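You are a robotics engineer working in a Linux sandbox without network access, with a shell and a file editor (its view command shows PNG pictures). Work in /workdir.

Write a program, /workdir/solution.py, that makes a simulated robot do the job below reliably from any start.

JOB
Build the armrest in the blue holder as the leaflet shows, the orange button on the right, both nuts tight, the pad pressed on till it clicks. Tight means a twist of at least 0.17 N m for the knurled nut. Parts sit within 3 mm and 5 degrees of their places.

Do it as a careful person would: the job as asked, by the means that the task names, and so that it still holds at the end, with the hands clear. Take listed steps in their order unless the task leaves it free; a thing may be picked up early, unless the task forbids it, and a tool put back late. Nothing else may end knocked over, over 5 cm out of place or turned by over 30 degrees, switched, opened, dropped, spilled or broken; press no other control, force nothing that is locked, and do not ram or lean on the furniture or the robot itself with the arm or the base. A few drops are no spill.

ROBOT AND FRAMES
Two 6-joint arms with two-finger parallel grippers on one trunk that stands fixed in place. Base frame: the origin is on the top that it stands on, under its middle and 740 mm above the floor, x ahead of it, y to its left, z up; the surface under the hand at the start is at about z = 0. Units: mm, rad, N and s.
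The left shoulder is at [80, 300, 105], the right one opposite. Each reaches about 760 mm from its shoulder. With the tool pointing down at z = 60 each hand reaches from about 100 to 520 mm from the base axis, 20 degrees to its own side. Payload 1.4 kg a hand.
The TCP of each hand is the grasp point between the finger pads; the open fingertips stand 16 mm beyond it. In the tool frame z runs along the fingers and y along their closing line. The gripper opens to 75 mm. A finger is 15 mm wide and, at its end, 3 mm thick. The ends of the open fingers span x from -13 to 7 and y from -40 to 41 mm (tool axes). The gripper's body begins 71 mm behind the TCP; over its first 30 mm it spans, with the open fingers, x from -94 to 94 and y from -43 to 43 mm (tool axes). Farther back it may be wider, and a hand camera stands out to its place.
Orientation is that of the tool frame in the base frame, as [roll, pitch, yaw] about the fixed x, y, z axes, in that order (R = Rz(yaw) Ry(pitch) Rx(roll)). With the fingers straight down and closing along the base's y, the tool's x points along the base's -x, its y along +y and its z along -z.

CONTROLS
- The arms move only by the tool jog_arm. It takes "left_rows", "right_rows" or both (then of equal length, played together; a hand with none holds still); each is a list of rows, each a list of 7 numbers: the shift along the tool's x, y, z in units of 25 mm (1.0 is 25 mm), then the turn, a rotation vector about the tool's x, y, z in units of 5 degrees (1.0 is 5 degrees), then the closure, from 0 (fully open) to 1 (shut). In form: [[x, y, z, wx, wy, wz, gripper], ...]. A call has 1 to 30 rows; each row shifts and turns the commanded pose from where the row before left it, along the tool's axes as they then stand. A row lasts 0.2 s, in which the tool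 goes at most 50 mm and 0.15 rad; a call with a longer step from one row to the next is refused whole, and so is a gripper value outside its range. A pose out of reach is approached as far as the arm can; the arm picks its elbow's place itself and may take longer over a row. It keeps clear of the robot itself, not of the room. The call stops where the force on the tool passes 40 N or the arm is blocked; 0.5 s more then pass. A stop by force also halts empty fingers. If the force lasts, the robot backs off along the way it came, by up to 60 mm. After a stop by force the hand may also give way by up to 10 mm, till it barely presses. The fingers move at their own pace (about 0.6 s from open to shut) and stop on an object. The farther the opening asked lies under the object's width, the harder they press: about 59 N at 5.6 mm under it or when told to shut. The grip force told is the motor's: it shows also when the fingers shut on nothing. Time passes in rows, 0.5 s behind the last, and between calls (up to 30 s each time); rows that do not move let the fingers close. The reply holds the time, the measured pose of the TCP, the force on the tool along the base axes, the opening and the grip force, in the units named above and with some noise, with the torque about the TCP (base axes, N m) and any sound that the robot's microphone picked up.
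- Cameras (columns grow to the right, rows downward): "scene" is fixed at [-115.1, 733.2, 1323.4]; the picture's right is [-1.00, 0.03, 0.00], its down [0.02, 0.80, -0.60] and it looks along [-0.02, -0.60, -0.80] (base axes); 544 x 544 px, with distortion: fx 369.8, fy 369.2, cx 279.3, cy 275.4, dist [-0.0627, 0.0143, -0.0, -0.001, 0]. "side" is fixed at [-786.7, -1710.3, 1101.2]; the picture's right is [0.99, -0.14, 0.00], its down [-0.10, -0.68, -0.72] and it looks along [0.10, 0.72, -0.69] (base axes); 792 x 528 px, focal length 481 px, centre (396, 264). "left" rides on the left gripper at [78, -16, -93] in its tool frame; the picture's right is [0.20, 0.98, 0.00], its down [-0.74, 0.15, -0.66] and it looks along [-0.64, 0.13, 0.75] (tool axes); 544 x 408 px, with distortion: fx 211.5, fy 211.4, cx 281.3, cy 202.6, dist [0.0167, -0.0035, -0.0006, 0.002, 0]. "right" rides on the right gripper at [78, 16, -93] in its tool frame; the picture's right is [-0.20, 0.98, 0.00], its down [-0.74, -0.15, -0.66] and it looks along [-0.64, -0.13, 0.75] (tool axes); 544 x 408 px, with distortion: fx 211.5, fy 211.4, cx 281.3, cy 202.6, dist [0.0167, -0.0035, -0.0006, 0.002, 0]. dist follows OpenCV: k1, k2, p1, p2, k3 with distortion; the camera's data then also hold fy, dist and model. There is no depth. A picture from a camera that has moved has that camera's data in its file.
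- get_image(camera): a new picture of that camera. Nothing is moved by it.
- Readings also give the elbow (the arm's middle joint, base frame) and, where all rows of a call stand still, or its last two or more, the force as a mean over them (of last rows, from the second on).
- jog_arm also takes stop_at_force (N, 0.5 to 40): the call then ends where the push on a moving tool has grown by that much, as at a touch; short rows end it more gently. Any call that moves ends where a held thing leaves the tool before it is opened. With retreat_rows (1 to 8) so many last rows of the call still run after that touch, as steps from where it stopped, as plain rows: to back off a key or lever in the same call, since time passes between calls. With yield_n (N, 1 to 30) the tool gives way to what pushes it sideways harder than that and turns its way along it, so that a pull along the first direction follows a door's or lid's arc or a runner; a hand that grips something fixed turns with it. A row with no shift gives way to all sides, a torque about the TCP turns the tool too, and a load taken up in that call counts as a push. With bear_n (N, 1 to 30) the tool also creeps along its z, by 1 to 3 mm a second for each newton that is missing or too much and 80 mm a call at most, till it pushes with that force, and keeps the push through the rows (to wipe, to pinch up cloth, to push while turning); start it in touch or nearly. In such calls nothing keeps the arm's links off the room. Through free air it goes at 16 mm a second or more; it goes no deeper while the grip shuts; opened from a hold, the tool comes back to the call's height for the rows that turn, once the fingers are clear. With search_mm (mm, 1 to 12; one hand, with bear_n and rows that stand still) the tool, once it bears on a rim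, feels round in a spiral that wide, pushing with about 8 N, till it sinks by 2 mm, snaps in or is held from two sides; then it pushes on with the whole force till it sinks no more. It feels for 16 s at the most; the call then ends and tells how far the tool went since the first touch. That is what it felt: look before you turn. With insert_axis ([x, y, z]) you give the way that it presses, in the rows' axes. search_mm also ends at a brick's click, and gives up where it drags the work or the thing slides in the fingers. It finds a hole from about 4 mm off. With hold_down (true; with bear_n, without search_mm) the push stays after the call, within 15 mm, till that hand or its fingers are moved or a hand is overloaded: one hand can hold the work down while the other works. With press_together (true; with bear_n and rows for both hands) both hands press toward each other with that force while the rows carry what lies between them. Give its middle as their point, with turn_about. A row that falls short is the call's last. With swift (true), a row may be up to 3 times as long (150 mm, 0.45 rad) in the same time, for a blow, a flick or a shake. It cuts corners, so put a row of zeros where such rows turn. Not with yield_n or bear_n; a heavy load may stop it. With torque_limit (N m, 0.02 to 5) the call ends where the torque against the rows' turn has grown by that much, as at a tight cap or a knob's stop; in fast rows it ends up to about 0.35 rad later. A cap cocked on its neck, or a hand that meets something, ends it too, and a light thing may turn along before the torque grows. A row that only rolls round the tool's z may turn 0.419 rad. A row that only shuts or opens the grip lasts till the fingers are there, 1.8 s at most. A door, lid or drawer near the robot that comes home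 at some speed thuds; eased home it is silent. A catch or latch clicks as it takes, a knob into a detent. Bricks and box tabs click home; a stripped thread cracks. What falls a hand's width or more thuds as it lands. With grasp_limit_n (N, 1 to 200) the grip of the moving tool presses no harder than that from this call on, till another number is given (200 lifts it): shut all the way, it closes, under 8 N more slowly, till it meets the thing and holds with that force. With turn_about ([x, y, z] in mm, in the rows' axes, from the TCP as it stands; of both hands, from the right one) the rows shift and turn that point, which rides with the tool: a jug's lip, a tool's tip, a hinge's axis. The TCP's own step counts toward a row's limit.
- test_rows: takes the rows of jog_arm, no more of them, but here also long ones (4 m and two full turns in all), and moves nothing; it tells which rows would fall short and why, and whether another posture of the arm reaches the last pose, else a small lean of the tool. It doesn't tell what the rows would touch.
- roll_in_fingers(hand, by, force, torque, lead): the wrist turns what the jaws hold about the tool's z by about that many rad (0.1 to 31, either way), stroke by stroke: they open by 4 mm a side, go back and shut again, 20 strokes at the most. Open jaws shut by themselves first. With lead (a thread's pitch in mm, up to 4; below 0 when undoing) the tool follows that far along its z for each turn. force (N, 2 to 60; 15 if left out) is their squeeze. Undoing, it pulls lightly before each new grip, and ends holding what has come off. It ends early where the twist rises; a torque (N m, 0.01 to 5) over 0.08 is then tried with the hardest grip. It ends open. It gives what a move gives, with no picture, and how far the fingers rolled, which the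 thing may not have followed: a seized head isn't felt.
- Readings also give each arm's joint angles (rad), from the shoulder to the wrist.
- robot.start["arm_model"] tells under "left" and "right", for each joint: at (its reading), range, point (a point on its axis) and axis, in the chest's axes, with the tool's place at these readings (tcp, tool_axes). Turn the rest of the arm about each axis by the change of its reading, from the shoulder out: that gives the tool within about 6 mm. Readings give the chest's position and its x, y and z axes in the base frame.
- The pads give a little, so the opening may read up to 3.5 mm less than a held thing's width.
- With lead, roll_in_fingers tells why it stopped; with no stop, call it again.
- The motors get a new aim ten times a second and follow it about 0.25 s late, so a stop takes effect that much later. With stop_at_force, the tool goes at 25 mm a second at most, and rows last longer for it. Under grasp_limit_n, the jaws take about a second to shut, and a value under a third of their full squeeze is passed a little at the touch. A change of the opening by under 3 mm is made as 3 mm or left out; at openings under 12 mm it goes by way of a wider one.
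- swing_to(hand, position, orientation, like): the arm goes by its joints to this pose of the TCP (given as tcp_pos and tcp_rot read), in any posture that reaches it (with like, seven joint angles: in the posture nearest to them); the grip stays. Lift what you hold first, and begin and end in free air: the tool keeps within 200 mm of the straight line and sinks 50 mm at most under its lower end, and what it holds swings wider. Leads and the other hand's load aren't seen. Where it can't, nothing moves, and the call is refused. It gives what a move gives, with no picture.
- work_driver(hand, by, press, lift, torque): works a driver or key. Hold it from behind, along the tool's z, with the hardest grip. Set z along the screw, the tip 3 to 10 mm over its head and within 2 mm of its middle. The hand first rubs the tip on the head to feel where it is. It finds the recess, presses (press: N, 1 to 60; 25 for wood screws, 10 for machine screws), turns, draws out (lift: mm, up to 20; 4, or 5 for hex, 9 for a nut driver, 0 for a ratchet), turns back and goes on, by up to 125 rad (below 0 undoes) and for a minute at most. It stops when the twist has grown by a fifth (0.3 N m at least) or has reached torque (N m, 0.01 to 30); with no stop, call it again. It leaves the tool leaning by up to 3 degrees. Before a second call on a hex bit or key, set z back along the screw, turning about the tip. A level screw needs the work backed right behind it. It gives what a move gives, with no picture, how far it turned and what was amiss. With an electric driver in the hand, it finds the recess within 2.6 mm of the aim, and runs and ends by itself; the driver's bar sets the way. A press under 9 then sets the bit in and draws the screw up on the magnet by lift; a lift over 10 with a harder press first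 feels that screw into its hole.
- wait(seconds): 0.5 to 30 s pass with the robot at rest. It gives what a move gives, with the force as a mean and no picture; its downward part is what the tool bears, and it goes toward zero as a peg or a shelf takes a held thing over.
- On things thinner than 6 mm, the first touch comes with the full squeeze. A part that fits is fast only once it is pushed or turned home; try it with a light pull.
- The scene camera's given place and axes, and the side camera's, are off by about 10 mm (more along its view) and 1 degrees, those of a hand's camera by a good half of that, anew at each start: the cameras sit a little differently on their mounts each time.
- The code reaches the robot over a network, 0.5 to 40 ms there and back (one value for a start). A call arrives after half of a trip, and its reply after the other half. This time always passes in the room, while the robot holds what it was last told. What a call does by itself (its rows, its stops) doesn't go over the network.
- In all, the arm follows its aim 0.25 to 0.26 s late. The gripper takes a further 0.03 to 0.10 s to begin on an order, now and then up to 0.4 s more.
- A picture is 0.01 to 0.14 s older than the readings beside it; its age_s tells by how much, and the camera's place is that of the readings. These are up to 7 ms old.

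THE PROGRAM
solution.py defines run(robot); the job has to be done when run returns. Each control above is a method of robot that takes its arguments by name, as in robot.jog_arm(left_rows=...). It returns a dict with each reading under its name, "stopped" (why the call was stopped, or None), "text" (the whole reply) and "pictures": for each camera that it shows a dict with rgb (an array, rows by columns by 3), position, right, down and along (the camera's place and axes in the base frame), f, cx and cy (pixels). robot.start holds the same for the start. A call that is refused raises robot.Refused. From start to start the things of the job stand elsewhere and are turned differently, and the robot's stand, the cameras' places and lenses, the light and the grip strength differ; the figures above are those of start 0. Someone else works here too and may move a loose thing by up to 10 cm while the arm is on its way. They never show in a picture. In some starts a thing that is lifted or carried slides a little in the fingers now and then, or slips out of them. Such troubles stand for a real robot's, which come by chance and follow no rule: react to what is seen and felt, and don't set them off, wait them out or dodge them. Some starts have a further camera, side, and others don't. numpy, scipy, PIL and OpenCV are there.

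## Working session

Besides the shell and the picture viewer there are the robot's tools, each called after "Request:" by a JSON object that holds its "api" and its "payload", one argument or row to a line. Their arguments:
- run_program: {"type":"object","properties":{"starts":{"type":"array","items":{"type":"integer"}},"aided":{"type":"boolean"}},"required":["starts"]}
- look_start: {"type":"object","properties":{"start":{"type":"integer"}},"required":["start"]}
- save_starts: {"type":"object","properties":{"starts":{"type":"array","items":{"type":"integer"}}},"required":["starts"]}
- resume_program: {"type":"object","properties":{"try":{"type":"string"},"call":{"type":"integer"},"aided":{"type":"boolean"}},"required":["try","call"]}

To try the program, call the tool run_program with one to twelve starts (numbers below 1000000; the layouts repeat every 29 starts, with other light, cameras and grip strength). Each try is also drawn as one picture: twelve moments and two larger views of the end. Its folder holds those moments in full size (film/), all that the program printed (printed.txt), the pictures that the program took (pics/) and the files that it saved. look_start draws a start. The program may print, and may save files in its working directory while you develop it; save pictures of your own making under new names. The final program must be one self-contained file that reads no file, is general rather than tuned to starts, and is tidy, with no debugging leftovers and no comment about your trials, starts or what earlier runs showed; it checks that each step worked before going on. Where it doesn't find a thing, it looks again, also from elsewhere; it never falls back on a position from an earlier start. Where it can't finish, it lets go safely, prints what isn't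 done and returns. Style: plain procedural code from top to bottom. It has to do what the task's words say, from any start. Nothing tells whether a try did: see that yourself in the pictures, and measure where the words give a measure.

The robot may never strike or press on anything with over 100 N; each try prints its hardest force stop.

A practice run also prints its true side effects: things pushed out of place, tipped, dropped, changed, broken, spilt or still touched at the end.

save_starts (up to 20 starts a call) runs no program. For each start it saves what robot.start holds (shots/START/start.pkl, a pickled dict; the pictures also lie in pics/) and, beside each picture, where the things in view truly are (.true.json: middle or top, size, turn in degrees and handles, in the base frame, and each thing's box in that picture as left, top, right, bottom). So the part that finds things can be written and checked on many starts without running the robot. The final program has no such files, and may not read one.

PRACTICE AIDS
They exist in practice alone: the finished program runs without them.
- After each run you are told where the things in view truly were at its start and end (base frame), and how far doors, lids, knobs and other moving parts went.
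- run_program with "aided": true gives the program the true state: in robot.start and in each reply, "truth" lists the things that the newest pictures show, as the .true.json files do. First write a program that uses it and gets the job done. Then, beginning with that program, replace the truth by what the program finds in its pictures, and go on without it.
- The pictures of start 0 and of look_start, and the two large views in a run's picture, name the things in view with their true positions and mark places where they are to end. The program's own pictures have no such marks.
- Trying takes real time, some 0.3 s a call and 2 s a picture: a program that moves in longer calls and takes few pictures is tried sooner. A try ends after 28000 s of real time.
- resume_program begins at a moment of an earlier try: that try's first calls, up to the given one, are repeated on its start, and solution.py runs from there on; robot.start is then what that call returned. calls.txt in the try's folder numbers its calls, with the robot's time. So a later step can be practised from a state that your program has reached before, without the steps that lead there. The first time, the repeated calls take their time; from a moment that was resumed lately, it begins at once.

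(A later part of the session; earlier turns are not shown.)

```bash
cd /workdir; cat src/e_see.py
```

```text
# ---------------------------------------------------------------- pictures

OPPONENT = np.array([[.33, .34, .33], [.8, -.8, 0], [.4, .4, -.8]], np.float32)
FREE_ROWS, NEAR = 275, 125.


def camera_place(picture):
    axes = np.array([picture["right"], picture["down"], picture["along"]], float).T
    return frame(picture["position"], Rotation.from_matrix(axes).as_matrix())


def stance_of(hand):
    """A record of how the arm stands; its drift is what the pictures add to the joint readings."""
    arm = state.arms[hand]
    if arm.stance is None or abs(arm.stance.motors - arm.motors).max() > .0015 or abs(arm.stance.opening - arm.opening) > 1:
        near = arm.stance is not None and abs(arm.stance.motors - arm.motors).max() < .35
        arm.stance = SimpleNamespace(hand=hand, motors=arm.motors, way=arm.way, opening=arm.opening, burden=arm.burden,
                                     drift=arm.stance.drift if near else np.zeros(6))
    return arm.stance


def place_shot(shot):
    """Works out where the tools and the camera were when the picture was taken."""
    for stance in shot.stances.values():
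        stance.q = true_angles(stance.hand, stance.motors, stance.way, stance.burden)
        stance.pose = nudged(linkage(stance.hand, stance.q)[2], stance.drift)
    arm = state.arms[shot.hand]
    shot.pose = shot.stances[shot.hand].pose @ nudged(arm.mount, arm.errors[MOUNT])
    return shot


def tones_of(rgb):
    """Brightness and two colour contrasts, with the grain smoothed."""
    return cv2.GaussianBlur(rgb.astype(np.float32) @ OPPONENT.T, (0, 0), .6)


def take(hand):
    """A picture from this hand's camera."""
    picture = state.robot.get_image(camera=hand)["pictures"][hand]
    arm = state.arms[hand]
    arm.motors = solve_joints(hand, camera_place(picture) @ inverse(arm.mount), as_read=True)
    stance_of(hand).motors = arm.motors
    rgb = picture["rgb"][:FREE_ROWS + 10].copy()
    return place_shot(SimpleNamespace(hand=hand, rgb=rgb, tones=tones_of(rgb), maps={}, lens=arm.lens, dist=arm.dist,
                                      size=arm.size, stances={h: stance_of(h) for h in HANDS}))


def project(shot, points):
    """The pixels of points, and which of them lie in the usable part of the picture."""
    x, y, z = np.moveaxis((points - shot.pose[:3, 3]) @ shot.pose[:3, :3], -1, 0)
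    x, y = x / np.maximum(z, 1), y / np.maximum(z, 1)
    k1, k2, p1, p2, k3 = shot.dist
    r2 = np.minimum(x * x + y * y, 3.5)
    gain = 1 + r2 * (k1 + r2 * (k2 + r2 * k3))
    u = shot.lens[0, 2] + shot.lens[0, 0] * (x * gain + 2 * p1 * x * y + p2 * (r2 + 2 * x * x))
    v = shot.lens[1, 2] + shot.lens[1, 1] * (y * gain + 2 * p2 * x * y + p1 * (r2 + 2 * y * y))
    return np.stack([u, v], -1), (z > 25) & (u > 3) & (u < shot.size[1] - 4) & (v > 3) & (v < FREE_ROWS)


def sample(image, pixels):
    """The image's values at rows of pixels."""
    return cv2.remap(image, pixels.astype(np.float32), None, cv2.INTER_LINEAR, borderMode=cv2.BORDER_REPLICATE)


def fingers(stance):
    return [SimpleNamespace(shape=FINGERS[side], pose=frame((0, side * stance.opening / 2, 0)), hand=stance.hand)
            for side in (1, -1)]


def pose_in(shot, thing):
    return thing.pose if thing.hand is None else shot.stances[thing.hand].pose @ thing.pose


def hidden_by(shape, pose, eye, points, swell):
    """Which points the solid, grown by swell, hides from the eye."""
    eye, points = carry(inverse(pose), eye), carry(inverse(pose), points)
    hidden = np.zeros(len(points), bool)
    near = distance_to_sight(shape.middle[None], eye, points)[:, 0] < shape.reach + 3
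    for planes in shape.pieces if near.any() else ():
        start = points[near] @ planes[:, :3].T + planes[:, 3] - swell
        change = planes[:, :3] @ eye + planes[:, 3] - swell - start
        crossing = -start / np.where(abs(change) < 1e-9, 1e-9, change)
        hidden[near] |= (np.where(change < 0, crossing, 0).max(1).clip(0) <
                         np.where(change >= 0, crossing, 1).min(1).clip(None, 1))
    return hidden


def distance_to_sight(centres, eye, points):
    """The distances of the centres (columns) from the lines of sight to the points (rows)."""
    rays, centres = points - eye, centres - eye
    share = (rays @ centres.T / (rays ** 2).sum(1)[:, None]).clip(0, 1)
    return norm(centres - share[..., None] * rays[:, None])


def unhidden(shot, points, things, own=None):
    """Which points the camera sees past the robot and those things."""
    eye, far = shot.pose[:3, 3], shot.stances[OTHER[shot.hand]]
    seen = project(shot, points)[1]
    for other in fingers(shot.stances[shot.hand]) + fingers(far) + FOOT_PLATES + things:
        if seen.any() and not (other.shape is own and other.hand):
            swell = 1.2 if other.hand else .3
            seen[seen] = ~hidden_by(other.shape, pose_in(shot, other), eye, points[seen], swell)
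    centres, radii = arm_balls(far.hand, far.q, far.opening)
    bulk = np.vstack([np.c_[centres, radii][radii > 13]] + FIXTURES)
    seen[seen] = (distance_to_sight(bulk[:, :3], eye, points[seen]) > bulk[:, 3] * .85).all(1)
    return seen


def visible_edges(shot, thing):
    """The numbers of the thing's edge points that show in the picture, and which of them are on its outline."""
    shape, pose, eye = thing.shape, pose_in(shot, thing), shot.pose[:3, 3]
    sight = unit(carry(inverse(pose), eye) - shape.at)
    first, second = (shape.n1 * sight).sum(1) > 0, (shape.n2 * sight).sum(1) > 0
    index = np.flatnonzero(np.where(shape.sharp, first | second, first != second))
    points = carry(pose, shape.at[index])
    seen = unhidden(shot, points, [other for other in state.things.values() if other is not thing], shape)
    seen[seen] = ~hidden_by(shape, pose, eye, points[seen], -.35)
    index = index[seen]
    return index, ((first != second) | shape.on_rim)[index]


def busy_map(shot):
    """Where the picture is full of fine lines, as on a coil of wire."""
    if "busy" not in shot.maps:
        slope = sum((cv2.Sobel(shot.tones, -1, *order, scale=1 / 8) ** 2).sum(-1) for order in ((1, 0), (0, 1)))
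        slope /= (shot.tones[..., 0] + 60) ** 2
        wide, narrow = (cv2.getStructuringElement(cv2.MORPH_ELLIPSE, (size, size)) for size in (5, 3))
        shot.maps["busy"] = cv2.erode(cv2.morphologyEx(slope / (slope + .035 ** 2), cv2.MORPH_CLOSE, wide), narrow)
    return shot.maps["busy"]


def match_edges(shot, thing, index, reach):
    """Looks up to reach pixels across each edge point for the picture's edge; very near edges count in coarser pixels."""
    shape, pose = thing.shape, pose_in(shot, thing)
    points = carry(pose, shape.at[index])
    pixels, *moved = project(shot, points + np.r_[np.zeros((1, 3)), np.eye(3) * .1][:, None])[0]
    motion = (np.stack(moved, -1) - pixels[..., None]) * 10
    along = (motion @ (shape.along[index] @ pose[:3, :3].T)[..., None])[..., 0]
    size = np.minimum(norm(along) * shape.length[index], 6) / 6
    along = unit(along)
    across = along[:, ::-1] * (1, -1)
    steps, coarse = np.arange(-2 * reach - 3, 2 * reach + 4) / 2, np.maximum(NEAR / norm(points - shot.pose[:3, 3]), 1)[:, None]
    line = pixels[:, None] + steps[:, None] * (across * coarse)[:, None]
    image = busy_map(shot) if shape.coiled else shot.tones
    before, middle, after = (sample(image, line + side * along[:, None]) for side in (-1.2, 0, 1.2))
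    profile = (before + middle + after) / 3
    if shape.coiled:
        outward = np.sign((across * (pixels - project(shot, carry(pose, shape.middle))[0])).sum(1))
        contrast, level = (profile[:, :-2] - profile[:, 2:]) * outward[:, None], 4.
    else:
        contrast = norm(profile[:, 2:] - profile[:, :-2]) - .2 * norm(after - before)[:, 1:-1]
        level = profile[:, 2:-2, 0] + 60
    low, peak, high = contrast[:, :-2], contrast[:, 1:-1], contrast[:, 2:]
    offsets = steps[2:-2] + .25 * (low - high) / np.minimum(low - 2 * peak + high, -1e-6)
    strength = np.where((peak >= low) & (peak > high), peak.clip(0), 0) / level
    belief = strength ** 2 / (strength ** 2 + .028 ** 2)
    best = np.arange(len(index)), (belief * np.exp(-2 * (steps[2:-2] / (reach + .5)) ** 2)).argmax(1)
    return SimpleNamespace(points=points, pixels=pixels, pull=(across[:, None] @ motion)[:, 0] / coarse, size=size,
                           offset=offsets[best].clip(-reach - 1, reach + 1), belief=belief[best])


def support(shots, thing, holes_only=False):
    """The share of the thing's visible outline that the pictures bear out, and that outline's length in pixels."""
    good = total = 0.
    for shot in shots:
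        index, outline = visible_edges(shot, thing)
        outline &= thing.shape.on_rim[index] | (not holes_only)
        if outline.any():
            match = match_edges(shot, thing, index[outline], 2)
            good += match.size @ (match.belief * np.exp(-match.offset ** 2 / 2.5))
            total += match.size.sum()
    return good / max(total, 1e-6), total * 6


def about(point, R=np.eye(3)):
    """Turns a nudge about the point, given in the axes R, into a twist about the base's origin."""
    M = np.kron(np.eye(2), R)
    M[:3, 3:] = np.cross(point, R.T).T
    return M


def common_features(shots):
    """For each two pictures that show the same small features, the cameras' rays to them."""
    sift, features, ties = cv2.SIFT_create(700, contrastThreshold=.02), [], []
    for shot in shots:
        spots, marks = sift.detectAndCompute(cv2.cvtColor(shot.rgb[:FREE_ROWS], cv2.COLOR_RGB2GRAY), None)
        if len(spots) > 8:
            flat = cv2.undistortPoints(np.array([[spot.pt] for spot in spots]) - .25, shot.lens, shot.dist)[:, 0]
            features.append((shot, unit(np.c_[flat, np.ones(len(flat))]), np.sqrt(marks / marks.sum(1, keepdims=True))))
    for (first, a, marks_a), (second, b, marks_b) in itertools.combinations(features, 2):
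        unlike = 1 - marks_a @ marks_b.T
        best, (least, next_least) = unlike.argmin(1), np.partition(unlike, 1, 1)[:, :2].T
        good = (least < .55 * next_least) & (unlike.argmin(0)[best] == np.arange(len(a))) & (norm(a - b[best]) > .02)
        if good.sum() > 5:
            ties.append((first, second, a[good], b[best[good]]))
    return ties


def ray_misses(first, second, a, b):
    """By how many pixels the rays of two cameras miss each other, and how that changes with a twist of the first."""
    (a, moment_a), (b, moment_b) = [(rays @ T[:3, :3].T, np.cross(T[:3, 3], rays @ T[:3, :3].T))
                                    for rays, T in ((a, first.pose), (b, second.pose))]
    base = second.pose[:3, 3] - first.pose[:3, 3]
    scale = first.lens[0, 0] / np.sqrt((np.cross(base, a) ** 2 + np.cross(base, b) ** 2).sum(1) + 400)
    change = np.c_[np.cross(a, b), np.cross(a, moment_b) + np.cross(moment_a, b)]
    return -(a * moment_b + b * moment_a).sum(1) * scale, change * scale[:, None]


def fit(shots, things, spreads, reaches=(8, 5, 3, 2, 2), drift=(.7, .15), ties=None, blind=.01):
    """Moves the things' edge models onto the pictures; spreads tell how far (mm, degrees) each pose may be off.

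    A thing's size in a picture tells its distance to within blind mm. With ties, the arms are calibrated as well.
    """
    calibrate = ties is not None
    stances = list({id(s): s for shot in shots for s in shot.stances.values()}.values())
    blocks = {id(item): slice(6 * i, 6 * i + 6) for i, item in enumerate(list(things) + stances)}
    count = 6 * len(blocks)
    error_blocks = {hand: slice(count + 30 * i, count + 30 * i + 30) for i, hand in enumerate(HANDS)}
    units = np.repeat((1, DEG), 3)
    stiffness = np.concatenate([np.multiply(s, units) for s in spreads] + [np.repeat(drift, 3) * units] * len(stances)
                               + [ERROR_SPREAD] * 2 * calibrate) ** -2.
    guesses, drifts = [thing.pose for thing in things], [stance.drift * (not calibrate) for stance in stances]
    pairs = [(shot, thing) for shot in shots
             for thing in list(things) + (fingers(shot.stances[shot.hand]) if calibrate else [])]

    def tool_motion(stance):
        M = np.zeros((6, len(stiffness)))
        M[:, blocks[id(stance)]] = about(stance.pose[:3, 3])
        if calibrate:
            J, load = jacobian(stance.hand, stance.q, np.zeros(3)), own_weight(stance.hand, stance.motors, stance.burden)
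            M[:, error_blocks[stance.hand]] = np.hstack([J, J * load, J * stance.way, 0 * J, about(FOOT[stance.hand])])
        return M

    def camera_motion(shot):
        M = tool_motion(shot.stances[shot.hand])
        if calibrate:
            M[:, error_blocks[shot.hand]][:, MOUNT] = about(shot.pose[:3, 3], shot.stances[shot.hand].pose[:3, :3])
        return M

    def add(offsets, J, M, weight, sight=np.zeros(3)):
        width = max(reach / 2, 1.)
        weight, nearing = weight / (1 + (offsets / width) ** 2) ** 2 / width, J[:, :3] @ sight
        weighted = J.T * weight
        weighted -= np.outer(weighted @ nearing, weight * nearing) / (weight @ nearing ** 2 + blind ** -2)
        H[:] += M.T @ (weighted @ J) @ M
        b[:] += M.T @ (weighted @ offsets)

    for round_number, reach in enumerate(reaches):
        cameras = {id(shot): camera_motion(place_shot(shot)) for shot in shots}
        if round_number in (0, len(reaches) - 2):
            edges = [visible_edges(shot, thing)[0] for shot, thing in pairs]
        H = np.diag(stiffness)
        b = -stiffness * np.concatenate([gap(guess, thing.pose) for guess, thing in zip(guesses, things)]
                                        + [stance.drift - usual for usual, stance in zip(drifts, stances)]
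                                        + [state.arms[hand].errors - USUAL_ERRORS for hand in HANDS] * calibrate)
        for tie in ties or ():
            add(*ray_misses(*tie), cameras[id(tie[0])] - cameras[id(tie[1])], .3)
        for (shot, thing), index in zip(pairs, edges):
            if len(index) < 4:
                continue
            parent = shot.stances.get(thing.hand)
            M = (tool_motion(parent) if parent else 0) - cameras[id(shot)]
            if id(thing) in blocks:
                M[:, blocks[id(thing)]] = about(pose_in(shot, thing)[:3, 3], parent.pose[:3, :3] if parent else np.eye(3))
            match = match_edges(shot, thing, index, reach)
            add(match.offset, np.c_[match.pull, np.cross(match.points, match.pull)], M,
                match.size * match.belief * (1 if id(thing) in blocks else .3), unit(match.points.mean(0) - shot.pose[:3, 3]))
        step = np.linalg.solve(H, b)
        for thing in things:
            thing.pose = nudged(thing.pose, step[blocks[id(thing)]])
        for stance in stances:
            stance.drift = stance.drift + step[blocks[id(stance)]]
        for hand in HANDS * calibrate:
            state.arms[hand].errors = state.arms[hand].errors + step[error_blocks[hand]]
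    for shot in shots:
        place_shot(shot)
    return np.sqrt(np.diag(np.linalg.inv(H)))[:6 * len(things)].reshape(-1, 6) / units


def edge_maps(shot, blur):
    """For eight directions, how much more of an edge runs across them at each pixel than round about."""
    if blur not in shot.maps:
        dx, dy = (cv2.Sobel(shot.tones, -1, *order, scale=1 / 8) / (shot.tones[..., :1] + 60) for order in ((1, 0), (0, 1)))
        xx, xy, yy = (dx * dx).sum(-1), (dx * dy).sum(-1), (dy * dy).sum(-1)
        direction = np.arctan2(2 * xy, xx - yy)
        belief = (xx + yy) / (xx + yy + .028 ** 2)
        maps = [belief * np.cos(direction - np.float32(k * np.pi / 4)).clip(0) ** 2 for k in range(8)]
        maps = [cv2.GaussianBlur(m, (0, 0), blur) - cv2.GaussianBlur(m, (0, 0), 3 * blur) for m in maps]
        shot.maps[blur] = (np.array(maps) * 100 * blur).round().clip(-127, 127).astype(np.int8)
    return shot.maps[blur]


def edge_scores(shot, thing, index, poses, blur):
    """How well those edge points of the thing meet the picture's edges, for each of many poses."""
    shape, parent = thing.shape, shot.stances[thing.hand].pose if thing.hand else np.eye(4)
    pixels, seen = project(shot, carry(parent @ poses, shape.at[index]))
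    along = project(shot, carry(parent @ poses, shape.at[index] + shape.along[index]))[0] - pixels
    sector = np.round(np.arctan2(along[..., 0], -along[..., 1]) * 8 / np.pi).astype(int) % 8
    column, row = np.moveaxis(np.round(pixels).astype(int) * seen[..., None], -1, 0)
    return (edge_maps(shot, blur)[sector, row, column] * seen * np.minimum(norm(along) * shape.length[index], 6)).sum(-1)


def evolve(poses, pivot, spread, scores):
    """Scatters poses about a point of the shape, ever more finely round the best ones; returns the best and its score."""
    for score, (count, share, kept) in zip(scores, ((1500, 1, 25), (400, .25, 8), (400, .08, 1))):
        parents = poses[np.arange(count) % len(poses)]
        scatter = state.rng.normal(size=(count, 6)) * spread * np.repeat((1, DEG), 3) * share
        at = parents[:, :3, :3] @ pivot + parents[:, :3, 3]
        poses = np.vstack([poses, frame(at + scatter[:, :3], Rotation.from_rotvec(scatter[:, 3:]).as_matrix()) @ shifted(parents, -at)])
        merits = score(poses)
        poses = poses[np.argsort(-merits)[:kept]]
    return poses[0], merits.max()


def comb(shots, thing, spread):
    """Leaves the thing at that pose round its own whose edges match best."""
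    edges = [visible_edges(shot, thing)[0] for shot in shots]
    edges = [index[::len(index) // 90 + 1] for index in edges]
    pivot = inverse(thing.pose)[:3, 3] if thing.hand else thing.shape.middle
    scores = [lambda poses, blur=blur: sum(edge_scores(shot, thing, index, poses, blur) for shot, index in zip(shots, edges))
              for blur in (3.5, 1.8, 1.)]
    thing.pose = evolve(thing.pose[None], pivot, spread, scores)[0]


def align(shot, things, span=7.):
    """Shifts the camera, or the other hand if that holds them, across the line of sight until the things match best."""
    sight = unit(carry(pose_in(shot, things[0]), things[0].shape.middle) - shot.pose[:3, 3])
    across = unit(np.cross(sight, shot.pose[:3, 1]))
    steps = np.stack(np.meshgrid(*[np.linspace(-span, span, 21)] * 2), -1).reshape(-1, 2)
    shifts, score = steps @ np.array([across, np.cross(sight, across)]), 0
    for thing in things:
        index, axes = visible_edges(shot, thing)[0], shot.stances[thing.hand].pose[:3, :3] if thing.hand else np.eye(3)
        stride = len(index) // 300 + 1
        score += stride * edge_scores(shot, thing, index[::stride], shifted(thing.pose, shifts @ axes), 1.4)
    best = shifts[((score.clip(0) + 200) / (2 + (norm(steps) / span) ** 2)).argmax()]
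    stance = shot.stances[things[0].hand or shot.hand]
    stance.drift = stance.drift + np.r_[best if things[0].hand else -best, 0, 0, 0]
    place_shot(shot)


def recover(shots, thing, spread, wide_spread, guesses, good):
    """Fits one thing; while the pictures bear that out poorly, combs round other guesses. Keeps the best support."""
    fit(shots, [thing], [spread])
    best = support(shots, thing)[0], thing.pose
    for guess, enough in zip(guesses, [good] * 2 + [good - .15] * len(guesses)):
        if best[0] < enough:
            thing.pose = guess
            comb(shots, thing, wide_spread)
            fit(shots, [thing], [spread], reaches=(4, 3, 2, 2))
            shown, length = support(shots, thing)
            best = max(best, (shown * length / (length + 8) - .06, thing.pose), key=lambda pair: pair[0])
    thing.support, thing.pose = best
```

```bash
cd /workdir; cat src/f_find.py src/g_plan.py
```

```text
# ---------------------------------------------------------------- finding things

CELL, STEP, WHOLE_TABLE = 3., 4, ((-30, 760), (-640, 640))
ON_TABLE, LOOSE = (1.5, 1.5, 1, .3, .3, 2), (2, 2, 2, 8, 8, 8)


def table_points(shot):
    """Where the lines of sight through a coarse grid of pixels come down to the table."""
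    grid = np.mgrid[0:FREE_ROWS:STEP, 0:shot.size[1]:STEP][::-1].transpose(1, 2, 0) + (STEP - 1) / 2
    flat = cv2.undistortPoints(grid.reshape(-1, 1, 2), shot.lens, shot.dist)[:, 0]
    rays = np.c_[flat, np.ones(len(flat))] @ shot.pose[:3, :3].T
    return (shot.pose[:3, 3] + rays * (1 - shot.pose[2, 3]) / np.minimum(rays[:, 2:], -.05)).reshape(*grid.shape[:2], 3)


def colours_of(shot):
    """Each pixel's colour, as compared with the table's in the same picture."""
    if "colours" not in shot.maps:
        colours = np.log(cv2.GaussianBlur(shot.rgb[:FREE_ROWS].astype(np.float32), (0, 0), .6) + 12) @ OPPONENT.T
        points, table = table_points(shot), np.array([4.85, .12, .22])
        near = colours[::STEP, ::STEP][norm(points[..., :2] - (300, 0)) < 650]
        for width in (.08, .05, .03, .03):
            weights = np.exp(-(((near - table) / (.4, width / 2, width)) ** 2).sum(1) / 2)
            table = (weights @ near + 5 * table) / (weights.sum() + 5)
        shot.maps["colours"] = colours - table.astype(np.float32)
    return shot.maps["colours"]


def likeness(shot, kind):
    """Two maps: how likely each pixel shows that kind of thing, and whether anything known stands in the way."""
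    own, table = (np.exp(-(((colours_of(shot) - np.float32(mean)) / np.float32(spread)) ** 2).sum(-1) / 2) / np.prod(spread) ** .5
                  for mean, spread in (COLOURS[kind], COLOURS["table"]))
    points = table_points(shot)
    clear = unhidden(shot, points.reshape(-1, 3), [thing for thing in state.things.values() if not thing.shape.deck])
    clear = cv2.resize(clear.reshape(points.shape[:2]).astype(np.float32), None, fx=STEP, fy=STEP)[:FREE_ROWS]
    clear = cv2.erode(clear, np.ones((7, 7), np.uint8))
    return np.dstack([clear * own / (own + table + .04 / np.prod(COLOURS[kind][1]) ** .5), clear]).astype(np.float32)


def presence(views, points):
    """For rows of points, the share of the views in which they have the colour that is sought."""
    total = np.zeros(points.shape[:-1] + (2,))
    for shot, maps in views:
        pixels, seen = project(shot, points)
        total += sample(maps, pixels) * (seen * (400 / np.maximum(norm(points - shot.pose[:3, 3]), 250)) ** 2)[..., None]
    return total[..., 0] / (total[..., 1] + .7)


def probes(shape, rest):
    """Points just inside the edges of the resting shape, and points just outside them."""
    shell = max(shape.reach / 6, 5)
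    edges = state.rng.choice(len(shape.at), 6000, p=shape.length / shape.length.sum())
    points = shape.at[edges] + state.rng.normal(size=(6000, 3)) * shell * .6
    outside, heights = depth(shape.pieces, points), carry(rest, points)[:, 2]
    inner, outer = outside < -.5, (outside > shell / 3) & (heights > -1)
    if shape.shiny:  # its upright faces mirror the table
        inner &= depth(shape.pieces, points + 4 * rest[2, :3]) > 0
        outer &= abs(heights - np.median(heights[inner])) < shell
    return points[inner][:50], points[outer][:70]


def floor_under(points, *but):
    """The points straight below these on the table, or on the shelf that stands there."""
    floor = points * (1, 1, 0)
    for shelf in standing(*but):
        if shelf.shape.deck:
            inside = depth(shelf.shape.pieces, carry(inverse(shelf.pose), points * (1, 1, 0) + 3 * UP)) < 0
            floor[..., 2] += shelf.shape.deck * inside
    return floor


def seeds(views, inner, outer, region):
    """The places and headings in the region (x and y spans) at which the inner points, and not the outer, show the colour."""
    height, radius = np.percentile(inner[:, 2], 40), int(norm(np.vstack([inner, outer])[:, :2]).max() / CELL) + 2
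    grid = floor_under(np.stack(np.meshgrid(*[np.arange(*span, CELL) for span in region], 0, indexing="ij"), -1)[:, :, 0])
    free = (room_to(standing() + FOOT_PLATES, grid + UP * max(height, 5), 0.) > 3) & (norm(grid[..., :2]) > 62)
    found = presence(views, grid + UP * height).astype(np.float32)
    turns, scores = turn(2, np.linspace(0, 2 * np.pi, 2 * radius, endpoint=False)), []
    for R in turns:
        pattern = np.zeros((2 * radius + 1,) * 2, np.float32)
        for points, weight in ((inner, 1), (outer, -.8)):
            np.add.at(pattern, tuple(((points @ R[:2].T / CELL).round().astype(int) + radius).T), weight / len(points))
        scores.append(cv2.filter2D(found, -1, cv2.GaussianBlur(pattern, (0, 0), .8), borderType=cv2.BORDER_CONSTANT))
    best = np.max(scores, 0) * free
    peaks = np.argwhere((best == cv2.dilate(best, np.ones((radius + 3,) * 2, np.uint8))) & (best > best.max() * .4))
    peaks = tuple(peaks[np.argsort(-best[tuple(peaks.T)])[:6]].T)
    return frame(grid[peaks], turns[np.array([score[peaks] for score in scores]).argmax(0)])


def new_thing(name, pose):
    return SimpleNamespace(name=name, shape=SHAPES[name.split()[-1]], pose=pose, hand=None, spread=LOOSE, merit=0.)


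def half_turned(shape, pose):
    return pose @ frame(shape.middle, turn(2, np.pi)) @ frame(-shape.middle)


def candidates(views, name, region, rest):
    """The likely poses of the named thing in the region, resting that way, as things with a merit."""
    shape, found = SHAPES[KINDS[name]], []
    inner, outer = probes(shape, rest)
    for seed in seeds(views, carry(rest, inner), carry(rest, outer), region):
        near = [view for view in views if project(view[0], carry(seed @ rest, inner))[1].mean() > .4]
        near = sorted(near, key=lambda view: norm((view[0].pose - seed)[:3, 3]))[:10]
        shots = [shot for shot, _ in near]

        def contrast(poses):
            return presence(near, carry(poses, inner)).mean(1) - .8 * presence(near, carry(poses, outer)).mean(1)

        pose, colour = evolve(seed @ frame(R=turn(2, np.arange(50) * np.pi / 25)) @ rest, shape.middle,
                              (shape.reach / 4, shape.reach / 4, 3, 0, 0, 25), [contrast] * 3)
        if colour < .2 or np.median(room_to(standing(), carry(pose, inner), 0., -np.inf)) < 1:
            continue
        if found and colour < .6 * max(thing.colour for thing in found):
            continue
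        for flip in range(1 + (shape.spins == 1)):
            thing = new_thing(name, half_turned(shape, pose) if flip else pose)
            comb(shots[:7], thing, (2 + shape.reach / 8, 2 + shape.reach / 8, 2.5, .3, .3, 9))
            fit(shots, [thing], [(5, 5, 4, 1, 1, 6)], reaches=(4, 3), drift=(.01, .01))
            settle(shots, thing)
            sunk = room_to(standing(), carry(thing.pose, inner), 0., -np.inf).min() < -2
            thing.merit = thing.support * colour * (1 if rest[2, 2] == 1 else .85) * (.3 if sunk else 1)
            thing.colour = colour
            found.append(thing)
    return found


def stand(thing):
    """Stands the thing on what is under it, if it is near one of its ways to rest."""
    shape = thing.shape
    rest = shape.rests[rest_like(shape, thing.pose)]
    floor, lowest = floor_under(carry(thing.pose, shape.middle), thing), carry(thing.pose, shape.corners)[:, 2].min()
    thing.spread = LOOSE
    if lean_of(shape, rest) @ lean_of(shape, thing.pose) > np.cos(14 * DEG) and abs(lowest - floor[2]) < 9:
        likes = spun(shape, thing.pose)[:, :3, :3] @ rest[:3, :3].T
        R = likes[likes[:, 2, 2].argmax()]
        thing.pose, thing.spread = frame(floor, turn(2, heading(R))) @ rest, ON_TABLE


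def adjust(shots, thing):
    """Fits a resting thing, and the cameras' places, to the pictures and notes how well they support it."""
    stand(thing)
    close = [shot for shot in shots if norm(carry(thing.pose, thing.shape.middle) - shot.pose[:3, 3]) < 220]
    for shot in close:
        align(shot, [thing])
    fit(shots, [thing], [np.multiply(thing.spread, (2, 2, 1.5, 1, 1, 2))], reaches=(4, 3, 2, 2),
        drift=(.5 + 1.5 * len(close) / max(len(shots), 1), .1))
    thing.support = support(shots, thing)[0]


def settle(shots, thing):
    """Adjusts the thing and puts the cameras back where they were."""
    drifts = [(stance, stance.drift) for shot in shots for stance in shot.stances.values()]
    adjust(shots, thing)
    for stance, drift in drifts:
        stance.drift = drift
    for shot in shots:
        place_shot(shot)


def lean_of(shape, pose):
    """Which way is up in the shape's axes, as far as it matters for a shape that looks the same when spun."""
    up = pose[2, :3]
    return up if shape.spins == 1 else np.r_[abs(up[:2]), up[2]] if shape.spins == 2 else np.r_[norm(up[:2]), up[2]]


def rest_like(shape, pose):
    """The number of that way to rest which is nearest to the pose."""
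    return np.argmax([lean_of(shape, rest) @ lean_of(shape, pose) for rest in shape.rests])


def remember(thing):
    state.things[thing.name] = thing
    state.missing.pop(thing.name, None)


def forget(thing, places):
    """Counts the thing as missing; it is likely to be near those places."""
    del state.things[thing.name]
    state.missing[thing.name] = np.array(places)


def find(shots, name, region=WHOLE_TABLE, least=.45, sure=.67):
    """Seeks a missing thing in the pictures, upright first and in other ways unless it is then sure."""
    views, shape, found = [(shot, likeness(shot, KINDS[name])) for shot in shots], SHAPES[KINDS[name]], []
    for rest in shape.rests + shape.leans:
        found = sorted(found + candidates(views, name, region, rest), key=lambda thing: -thing.merit)
        if found and found[0].support > sure and found[0].merit > .35 * sure:
            break
    report(name, found)
    if found and found[0].support > least and found[0].merit > .32 * least:
        remember(found[0])
    return name in state.things


def crossings(ties):
    """The points in space at which the rays to common features meet."""
    points = [np.zeros((0, 3))]
    for first, second, a, b in ties:
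        meet = abs(ray_misses(first, second, a, b)[0]) < 1
        a, b, base = a @ first.pose[:3, :3].T, b @ second.pose[:3, :3].T, second.pose[:3, 3] - first.pose[:3, 3]
        normal = np.cross(a, b)
        length = (np.cross(base, b) * normal).sum(1) / (normal ** 2).sum(1)
        points.append((first.pose[:3, 3] + a * length[:, None])[meet & (norm(normal) > .15) & (length > 0) & (length < 900)])
    return np.vstack(points)


def find_leaflet(shots, ties):
    """Finds the leaning sheet that most of the common features lie on."""
    points = crossings(ties)
    points = points[(points[:, 2] > 15) & (points[:, 2] < 265)]
    axes = turn(2, np.arange(-90, 91) * DEG)
    ahead, aside, up = np.moveaxis(points @ axes, -1, 0)
    front = ahead - up * 158 / 265
    votes = np.array([np.convolve(np.histogram(row, 400, (200, 1000))[0], np.ones(4), "same") for row in front])
    if votes.max() < 40:
        return
    best, step = np.unravel_index(votes.argmax(), votes.shape)
    middle = np.percentile(aside[best][abs(front[best] - 200 - 2 * step) < 5], (1, 99)).mean()
    leaflet = new_thing("leaflet", frame(axes[best] @ (200 + 2 * step + 96, middle, 0), axes[best]))
    comb(shots, leaflet, (22, 22, 3, .3, .3, .7))
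    settle(shots, leaflet)
    remember(leaflet)


# ---------------------------------------------------------------- choosing grips

BACK_OFF, RISKY = 42., 30.
SWING_LOAD = 2.  # kg mm about the closing line that count as one unit of cost, since they make a part swing in the fingers


def opening_for(width):
    return min(width + 18, FULL_OPENING)


def backed(T, by=BACK_OFF):
    """The tool drawn back along its fingers."""
    return shifted(T, -by * T[..., :3, 2])


def spun(shape, pose):
    """All poses in which the shape looks the same, along a new last batch axis."""
    return pose[..., None, :, :] @ frame(R=turn(2, np.arange(shape.spins) * 2 * np.pi / shape.spins))


def ease(room, radii):
    """The room round spheres as a share of what they should have: little for a fingertip, more for the bulk."""
    return (room / np.minimum(1 + .6 * radii, 12)).min(-1)


def grips(shape):
    """The ways to grip a shape that stay clear of it, as a table of hand, width, dislike and tool pose in the shape's frame."""
    found, closing = [], (turn(2, -np.pi / 2), np.eye(3), turn(0, np.pi / 2))
    for hand, place in itertools.product(HANDS, shape.sites):
        flips = (0, np.pi) if shape.spins == 1 or place.axis == 2 else (0,)
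        R = np.concatenate([closing[place.axis] @ turn(2, flip) @ turn(1, np.arange(72) * 5 * DEG) for flip in flips])
        holds, balls = frame(place.point - R @ (-1, 0, place.bite), R), hand_balls(hand, opening_for(place.width))
        centres = carry(np.array([holds, backed(holds, BACK_OFF / 2), backed(holds)]), balls[:, :3])
        clear = ease(depth(shape.pieces, centres) - balls[:, 3], balls[:, 3]).min(0)
        found += [(hand, place.width, place.dislike + 1 / min(room, 1), hold) for room, hold in zip(clear, holds) if room > .5]
    return np.array(found, [("hand", "U5"), ("width", float), ("dislike", float), ("hold", float, (4, 4))])


def along_path(tools, path):
    """The tool poses drawn back and raised by each pair of distances on the path, along a new first axis."""
    return np.array([shifted(backed(tools, back), UP * rise) for back, rise in path])


def awkwardness(hand, tools, path, opening, things):
    """A cost for the path at each tool pose: over RISKY if it is barely within reach or clear, infinite if it is not."""
    flat = tools.reshape(-1, 4, 4)
    cost = np.full(len(flat), np.inf)
    able = np.flatnonzero(carry(flat, np.array([(86., 0, -104), (-80, 0, -72)]))[..., 2].min(1) > 18)
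    able = able[joint_margin(hand, solve_joints(hand, flat[able])) > 0]
    for batch in np.array_split(able, len(able) // 300 + 1):
        q = solve_joints(hand, along_path(flat[batch], path))
        margin = joint_margin(hand, q).min(0)
        batch, q, margin = batch[margin > .03], q[:, margin > .03], margin[margin > .03]
        centres, radii = arm_balls(hand, q, opening)
        room = ease(room_to(things, centres, radii), radii).min(0)
        clear = room > .2
        room = np.minimum(room[clear], robot_room(hand, centres[:, clear], radii, PARKED).min(0) / 20)
        risk = RISKY * (room < .45) + RISKY * (margin[clear] < .06)
        cost[batch[clear]] = np.where(room > .2, 1 / room.clip(.1, 1.5) + .15 / margin[clear].clip(None, .35) + risk, np.inf)
    return cost.reshape(tools.shape[:-2])


def hold_costs(shape, choices, poses, things, rise=40.):
    """The cost of each grip for a shape at these poses and their likes, if it comes from or goes up by rise."""
    path, likes = ((0, 0), (BACK_OFF / 2, 0), (BACK_OFF, 0), (0, rise / 2), (0, rise)), spun(shape, poses)
    levers = np.cross(choices["hold"][:, :3, 1], shape.centre - carry(choices["hold"], (0, 0, 5))[:, 0])
    costs = abs(likes[..., 2, :3] @ levers.T) * shape.mass / SWING_LOAD
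    for hand, width in np.unique(choices[["hand", "width"]]):
        same = (choices["hand"] == hand) & (choices["width"] == width)
        costs[..., same] += awkwardness(hand, likes[..., None, :, :] @ choices["hold"][same], path, opening_for(width), things)
    return costs


def free_spots(thing, count, kinds):
    """Random poses for the thing on free parts of the table, in the ways to rest that have these numbers."""
    rests, kinds = np.array(thing.shape.rests), state.rng.choice(kinds, 12 * count)
    places = state.rng.uniform((130, -470, 0), (540, 470, 0), (12 * count, 3))
    poses = frame(places, turn(2, state.rng.uniform(0, 2 * np.pi, 12 * count))) @ rests[kinds]
    outlines = carry(poses, thing.shape.outline[::3])
    room = np.minimum(room_to(standing(thing) + FOOT_PLATES, outlines, 0., -np.inf),
                      room_to([state.things["holder"]], outlines, 14., -np.inf))
    return poses[(room.min(-1) > 25) & (norm(outlines[..., :2]).min(-1) > 100)][:count]


def stopovers(thing, choices, ends, things, count):
    """Free spots at which a grip that suits one end of the move (given by its costs there) suits the spot, too."""
    like_now = rest_like(thing.shape, thing.pose)
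    spots, chosen = free_spots(thing, count * 6, [0, like_now, *range(len(thing.shape.rests) if like_now else 1)]), []
    for costs in ends:
        able = np.flatnonzero(costs < costs.min() + RISKY / 2)
        few = choices[state.rng.permutation(able)[:max(3, 24 // thing.shape.spins)]]
        chosen += list(np.argsort(hold_costs(thing.shape, few, spots, things).min((1, 2)))[:count // 2])
    return list(spots[np.unique(chosen)])


def plan_move(thing, goal, rise, later):
    """The first move of the easiest way to the goal, which may lead over places where the thing is gripped anew.

    If the things as they will stand later are given, the thing is only to be set aside until then.
    """
    shape, choices, now = thing.shape, grips(thing.shape), standing(thing)
    always = now + [other for other in later if not any(other is present for present in now)]
    taking = hold_costs(shape, choices, thing.pose, now)
    poses, costs = [thing.pose, goal], [taking.min(0), hold_costs(shape, choices, goal, later or now, rise).min(0)]
    if not np.isfinite(np.min(costs, 1)).all():
        raise Trouble(f"no hand can take the {thing.name} to its seat")
    for count, enough in ((0, 8), (30, 14), (50, 24), (80, 45), (120, np.inf)):
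        if count:
            spots = stopovers(thing, choices, costs[:2], always, count // (4 if shape.spins == ROUND else 1))
            spots += state.stopovers.pop(thing.name, [])
            for first in range(0, len(spots), 10):
                costs += list(hold_costs(shape, choices, np.array(spots[first:first + 10]), always).min(1))
            poses += spots
        table = np.array(costs)
        moves = np.array([(row + table + choices["dislike"]).min(1) for row in table])
        moves[1, 0] += np.inf if later else 0
        lengths, onward = dijkstra(moves, indices=1, return_predecessors=True)
        if lengths[0] < enough:
            break
    else:
        raise Trouble(f"no grip on the {thing.name} leads to its seat")
    best = (table[0] + table[onward[0]] + choices["dislike"]).argmin()
    state.stopovers[thing.name] = [poses[onward[onward[0]]]] if onward[onward[0]] > 1 else []
    hand, width, _, hold = choices[best]
    return SimpleNamespace(hand=str(hand), width=width, hold=spun(shape, np.eye(4))[taking[:, best].argmin()] @ hold,
                           goal=poses[onward[0]] if onward[0] > 1 else None, cost=lengths[0])
```

```bash
cd /workdir; cat src/h_z_look.py; cat dev/x_job.py dev/spy.py dev/build.py dev/ed.py
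```

```text
# ---------------------------------------------------------------- looking

def virtual_shot(hand, q):
    """The picture, without its pixels, that the hand's camera would take from there."""
    arm = state.arms[hand]
    stance = SimpleNamespace(hand=hand, motors=motor_angles(hand, q), way=np.zeros(6), opening=arm.opening, burden=arm.burden,
                             drift=np.zeros(6))
    return place_shot(SimpleNamespace(hand=hand, stances={hand: stance, OTHER[hand]: stance_of(OTHER[hand])},
                                      lens=arm.lens, dist=arm.dist, size=arm.size))


def viewpoints(hand, targets, distances, wanted=200):
    """Random joint angles, clear of everything, from which the camera faces one of the targets; and its way to it."""
    arm, draw, count, found = state.arms[hand], state.rng.uniform, 2000, np.zeros((0, 9))
    for _ in range(wanted // 15):
        target = state.rng.choice(targets, count)
        R = pointing(np.arctan2(*(target - FOOT[hand]).T[1::-1]) + draw(-1.6, 1.6, count), draw(-10, 105, count) * DEG,
                     draw(-1.9, 1.9, count))
        sight = unit(np.c_[draw(-.4, .4, count), draw(-.65, -.3, count), np.ones(count)]) @ arm.mount[:3, :3].T
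        sight *= draw(*distances, (count, 1))
        q = solve_joints(hand, frame(target - (R @ (arm.mount[:3, 3] + sight)[..., None])[..., 0], R))
        able = np.flatnonzero(joint_margin(hand, q) > .05)[:250]
        able = able[travel_room(hand, q[able]) > 20]
        found = np.vstack([found, np.c_[q[able], (R[able] @ sight[able, :, None])[..., 0]]])
        if len(found) >= wanted:
            break
    return found[:wanted, :6], found[:wanted, 6:]


def look_over(hand, points, distances, count, subject=None):
    """Takes pictures from those viewpoints which together pin the points down best."""
    park(OTHER[hand])
    q = viewpoints(hand, points, distances, 150 + 50 * count)[0]
    blockers = [thing for thing in state.things.values() if thing is not subject]
    gains = np.zeros((len(q), len(points), 3, 3), np.float32)
    for i, shot in enumerate(virtual_shot(hand, joints) for joints in q):
        rays = shot.pose[:3, 3] - points
        weights = unhidden(shot, points, blockers) * unit(rays)[:, 2].clip(0) * (distances[1] / norm(rays)) ** 2
        gains[i] = (np.eye(3) - unit(rays)[:, None] * unit(rays)[..., None]) * weights[:, None, None]
    known, chosen, shots = np.eye(3) * .3, [], []
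    for _ in range(min(count, len(q))):
        worth = np.log(np.linalg.det(known + gains)).sum(1)
        worth[chosen] = -np.inf
        chosen.append(worth.argmax())
        known = known + gains[chosen[-1]]
    while chosen:
        nearest = chosen.pop(abs(q[chosen] - state.arms[hand].q).max(1).argmin())
        try:
            travel(hand, q[nearest])
        except Trouble:
            continue
        shots.append(take(hand))
    return shots


# ---------------------------------------------------------------- surveying the table

def spots_in(region, step):
    return np.array([(x, y, 10.) for x in np.arange(region[0][0] + step, region[0][1] - step, step)
                     for y in np.arange(region[1][0] + step, region[1][1] - step / 2, step)])


def calibrate(shots, ties, reaches=(10, 8, 6, 4, 3, 2, 2)):
    """Fits the arms' errors and the places of the things found so far to all the pictures."""
    things = [thing for thing in state.things.values() if thing.name not in ("leaflet", "wall")]
    for thing in things:
        stand(thing)
    fit(shots, things, [np.multiply(thing.spread, (10, 10, .45, 1, 1, 2)) for thing in things], reaches, ties=ties)
    if "leaflet" in state.things:
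        settle(shots, state.things["leaflet"])


def take_stock(shots):
    """Calibrates the arms and finds whatever is still missing, the large things first."""
    ties = common_features(shots)
    if "holder" not in state.things:
        fit(shots, [], [], (30, 30, 20, 20, 14, 10, 7, 5, 3, 2, 2), ties=ties)
    if "leaflet" not in state.things:
        find_leaflet(shots, ties)
    for names, least in ((("holder", "pad"), .3), (("column", "cover", "board", "stand", "bracket"), .33), (KINDS, .4)):
        for name in names:
            if name in state.missing and name != "leaflet":
                find(shots, name, least=least, sure=least + .25)
        calibrate(shots, ties)
        if "holder" in state.things and "leaflet" in state.things:
            along = turn(2, heading(state.things["holder"].pose))
            state.things["wall"] = new_thing("wall", frame(state.things["leaflet"].pose[:3, 3] + along @ (110, 0, 0), along))


def around(points, margin):
    """The region of the table that reaches that far beyond the points."""
    return np.clip(np.c_[points.min(0) - margin, points.max(0) + margin][:2], *np.array(WHOLE_TABLE).T[..., None])


def look_round(region, distances, count):
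    """Pictures of a region of the table, up to count from each hand that is near it."""
    spots, shots = spots_in(region, 50), []
    for hand in HANDS:
        own = spots[spots[:, 1] * MIRROR[hand] < 200]
        if len(own) > len(spots) / 3:
            shots += look_over(hand, own, distances, count)
    return shots


def survey():
    """Looks over the table until the holder and the large things are found, and calibrates the arms."""
    shots = []
    for hand in HANDS:
        play(hand, rows_for(hand, [state.arms[hand].motors - (0, .4, 0, 0, 0, 0)]))
    for distances, count in (((250, 520), 13), ((200, 400), 8), ((200, 400), 6)):
        shots += look_round(WHOLE_TABLE, distances, count)
        take_stock(shots)
        if all(SHAPES[KINDS[name]].reach < 40 for name in state.missing):
            break
    if "holder" in state.missing or "leaflet" in state.missing:
        raise Trouble("the holder and the leaflet are not both to be seen")
    holder = state.things["holder"]
    for hand in HANDS:
        shots += look_over(hand, carry(holder.pose, holder.shape.outline), (120, 240), 4, holder)
    calibrate(shots, common_features(shots), (6, 4, 3, 2, 2))
    note(state.reading)
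    for name in list(state.missing):
        if not find(shots, name) and name in ("board", "stand"):
            del state.missing[name]


def seek(name):
    """Looks for a missing part, first round where it was last, then all over the table."""
    last = state.missing[name]
    rounds = [(WHOLE_TABLE, (200, 400), 10), (WHOLE_TABLE, (150, 330), 13)]
    for region, distances, count in rounds if last is None else [(around(last, 150), (170, 320), count) for count in (5, 8)] + rounds:
        if find(look_round(region, distances, count), name, region):
            return
    raise Trouble(f"the {name} is nowhere to be seen")


def find_hole(shots, column):
    """Turns the column's model end for end if the hole for the button shows better on the other side."""
    adjust(shots, column)
    poses, shown = (column.pose, half_turned(column.shape, column.pose)), []
    for pose in poses:
        column.pose = pose
        shown.append(support(shots, column, holes_only=True)[0])
    print("  holes", np.array(shown))
    column.pose = poses[int(shown[1] > shown[0] + .15)]


def inspect(name):
    """Makes sure from close by where a loose part is and how it rests."""
    thing = state.things[name]
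    shape, outline = thing.shape, carry(thing.pose, thing.shape.outline)
    hand = min(HANDS, key=lambda hand: abs(norm(outline.mean(0) - FOOT[hand]) - 250))
    shots = look_over(hand, outline, (125 + shape.reach / 2, 180 + shape.reach), 3, thing)
    settle(shots, thing)
    if shape.spins == ROUND or thing.support < .62:
        forget(thing, outline)
        if not find(shots, name, around(outline, 20), least=.52, sure=1):
            raise Trouble(f"the {name} is not where it was")
    thing = state.things[name]
    print("  inspect", name, hand, len(shots), carry(thing.pose, shape.middle), round(np.arccos(thing.pose[2, 2]) / DEG), thing.spread is LOOSE, round(thing.support, 2))
    if name == "column":
        find_hole(shots, thing)
def save_shots(shots, name='shots.pkl'):
    pickle.dump((freeze(), [{k: v for k, v in vars(s).items() if k not in ('tones', 'maps')} for s in shots]), open(name, 'wb'))
def report(name, found, _r=report):
    if 'holder' in state.things and state.robot.n > 60: _r(name, found)
_find = find
def find(shots, name, region=WHOLE_TABLE, **kw):
    if state.robot.n > 60: save_shots(shots, f'find_{state.robot.n}_{name[:3]}.pkl')
    return _find(shots, name, region, **kw)
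_stock = take_stock
def take_stock(shots):
    save_shots(shots); _stock(shots)
    print(' '.join(f"{n[:3]} {support(shots, x)[0]:.2f}" + ('L' if x.spread is LOOSE else '') + (f' t{np.arccos(x.pose[2,2])/DEG:.0f}' if x.pose[2, 2] < .99 else '') + ';' for n, x in state.things.items() if n != 'wall'), 'MISSING', list(state.missing))
def run(robot):
    import resource, sys, re
    out, sys.stdout = sys.stdout, open('log.txt', 'w', buffering=1)
    try:
        if RESUME:
            state.robot = Spy(robot); state.robot.n = thaw(RESUME); note(robot.start)
        else:
            connect(Spy(robot)); state.done = []; survey(); checkpoint('survey')
        for step in STEPS.values():
            if step.name in state.done: continue
            if globals().get('UNTIL') == step.name: return
            held = [h for h in HANDS if state.arms[h].load]
            if held:
                thing = state.arms[held[0]].load; guide_on(held[0], step)
                if is_seated(step, thing.pose): state.fitted.append(step.name)
            if step.name not in state.fitted:
                fit_part(step)
                if KINDS[step.name] in ('nut', 'pad'): checkpoint(step.name + '_loose')
            if KINDS[step.name] == "nut": tighten(state.things[step.name])
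            if step.name == "pad": press_pad()
            state.done.append(step.name); checkpoint(step.name)
        for hand in HANDS: park(hand)
        print('ALL DONE')
    except Exception: traceback.print_exc(file=__import__('sys').stdout)
    finally:
        dump(); sys.stdout = out; L = open('log.txt').read().split('\n')
        print(' / '.join(l.strip().replace('Trying again: the ', '')[:70] for l in L if re.match(r'Trying|   STOP|   SOUND|   SHORT|REFUSED|ALL|.*(Error|Trouble)', l))[-700:])
        print('done', len(state.done), 'calls', state.robot.n, 'cpu', round(time.process_time()), 'MB', resource.getrusage(resource.RUSAGE_SELF).ru_maxrss // 1024)
import base64, zlib, traceback
class Spy:
    """counts and logs the calls"""
    def __init__(s, robot, n=0): s.r, s.n, s.start, s.Refused = robot, n, robot.start, robot.Refused
    def __getattr__(s, name):
        def call(**kw):
            try: r = getattr(s.r, name)(**kw)
            except s.r.Refused as e:
                print('REFUSED', name, e); raise
            s.n += 1
            if name != 'get_image':
                if r.get('stopped'): print('   STOP', s.n, r['stopped'])
                if 'out of reach' in r['text']: print('   SHORT', s.n, r['text'][r['text'].find('out of reach'):].split('\n')[0])
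                for l in r['text'].split('\n'):
                    if 'leant' in l: print('   SOUND', s.n, l)
                i = r['text'].find('heard:')
                if i >= 0: print('   SOUND', s.n, r['text'][i:i + 100].split('\n')[0])
            LOG.append(dict(n=s.n, name=name, kw=kw, r={k: v for k, v in r.items() if k != 'pictures'}))
            return r
        return call
def freeze():
    things = {k: {**vars(t), 'shape': [n for n, s in SHAPES.items() if s is t.shape][0]} for k, t in state.things.items()}
    arms = {h: {**vars(a), 'load': a.load and a.load.name, 'stance': None} for h, a in state.arms.items()}
    extra = {k: v for k, v in vars(state).items() if k not in ('robot', 'things', 'arms', 'shots', 'reading')}
    return pickle.dumps((getattr(state.robot, 'n', 0), things, arms, extra))
def thaw(blob):
    n, things, arms, extra = pickle.loads(blob)
    state.things = {k: SimpleNamespace(**{**t, 'shape': SHAPES[t['shape']]}) for k, t in things.items()}
    state.arms = {h: SimpleNamespace(**{**a, 'load': a['load'] and state.things[a['load']]}) for h, a in arms.items()}
    vars(state).update(extra)
    return n
def checkpoint(name):
    open(f'ck_{name.replace(" ", "_")}.pkl', 'wb').write(freeze()); print('== checkpoint', name, 'call', state.robot.n, 't', state.reading['t'], 'cpu', round(time.process_time()))
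_take, _fit = take, fit
def take(hand):
    s = _take(hand); s.n = getattr(state.robot, 'n', 0); return s
FITS = []
def fit(shots, things, spreads, *a, **kw):
    if a: kw["reaches"] = a[0]
    rec = None
    if len(shots) <= 2 and kw.get('drift') != (.01, .01):
        rec = dict(state=freeze(), shots=pickle.dumps([{k: v for k, v in vars(s).items() if k not in ('rgb', 'tones', 'colours', 'maps')} for s in shots]), things=[getattr(t, 'name', '') for t in things], spreads=spreads, kw={k: v for k, v in kw.items() if k != 'others'}, n=getattr(shots[-1], 'n', 0))
    out = _fit(shots, things, spreads, **kw)
    if rec: rec['after'] = [t.pose for t in things]; rec['drift'] = {h: s.drift for h, s in shots[-1].stances.items()}; FITS.append(rec)
    return out
LAGS = []
_learn = learn_lag
def learn_lag(hand, command, ways, moved):
    a = state.arms[hand]; LAGS.append(dict(hand=hand, command=command, ways=ways, moved=moved, motors=a.motors, burden=a.burden, load=a.load and a.load.name, lag=a.lag, n=state.robot.n))
    _learn(hand, command, ways, moved)
def dump(): pickle.dump((LOG, FITS), open('log.pkl', 'wb')); pickle.dump(LAGS, open('lags.pkl', 'wb'))
"""build.py [extra dev files...] [ck=path] [NAME=value]: concatenates src/*.py (+ dev files) into solution.py and dev/sol.py"""
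import sys,glob,os,pickle
os.chdir('/workdir')
src=''.join(open(f).read() for f in sorted(glob.glob('src/*.py')))
open('dev/sol.py','w').write(src)
args=sys.argv[1:]
if args==['final']: open('solution.py','w').write(src)
elif args:
    extra='\n\nRESUME = None\n'
    for a in args:
        if a.startswith('ck='):
            b=open(a[3:],'rb').read(); extra+=f'RESUME = {b!r}\n'; print('resume call',pickle.loads(b)[0])
        elif '=' in a: extra+=a+'\n'
    extra+=''.join('\n\n'+open('dev/'+f).read() for f in args if '=' not in f)
    open('solution.py','w').write(src+extra)
import os; os.chdir('/workdir')
def sub(f,a,b,n=1):
    f='src/'+f if '/' not in f else f
    s=open(f).read(); assert s.count(a)>=1,(f,a); open(f,'w').write(s.replace(a,b) if n==0 else s.replace(a,b,n))
def swap(f,start,end,new):
    f='src/'+f if '/' not in f else f
    s=open(f).read(); a=s.index(start); b=s.index(end,a+1) if end else len(s); open(f,'w').write(s[:a]+new+s[b:])
```

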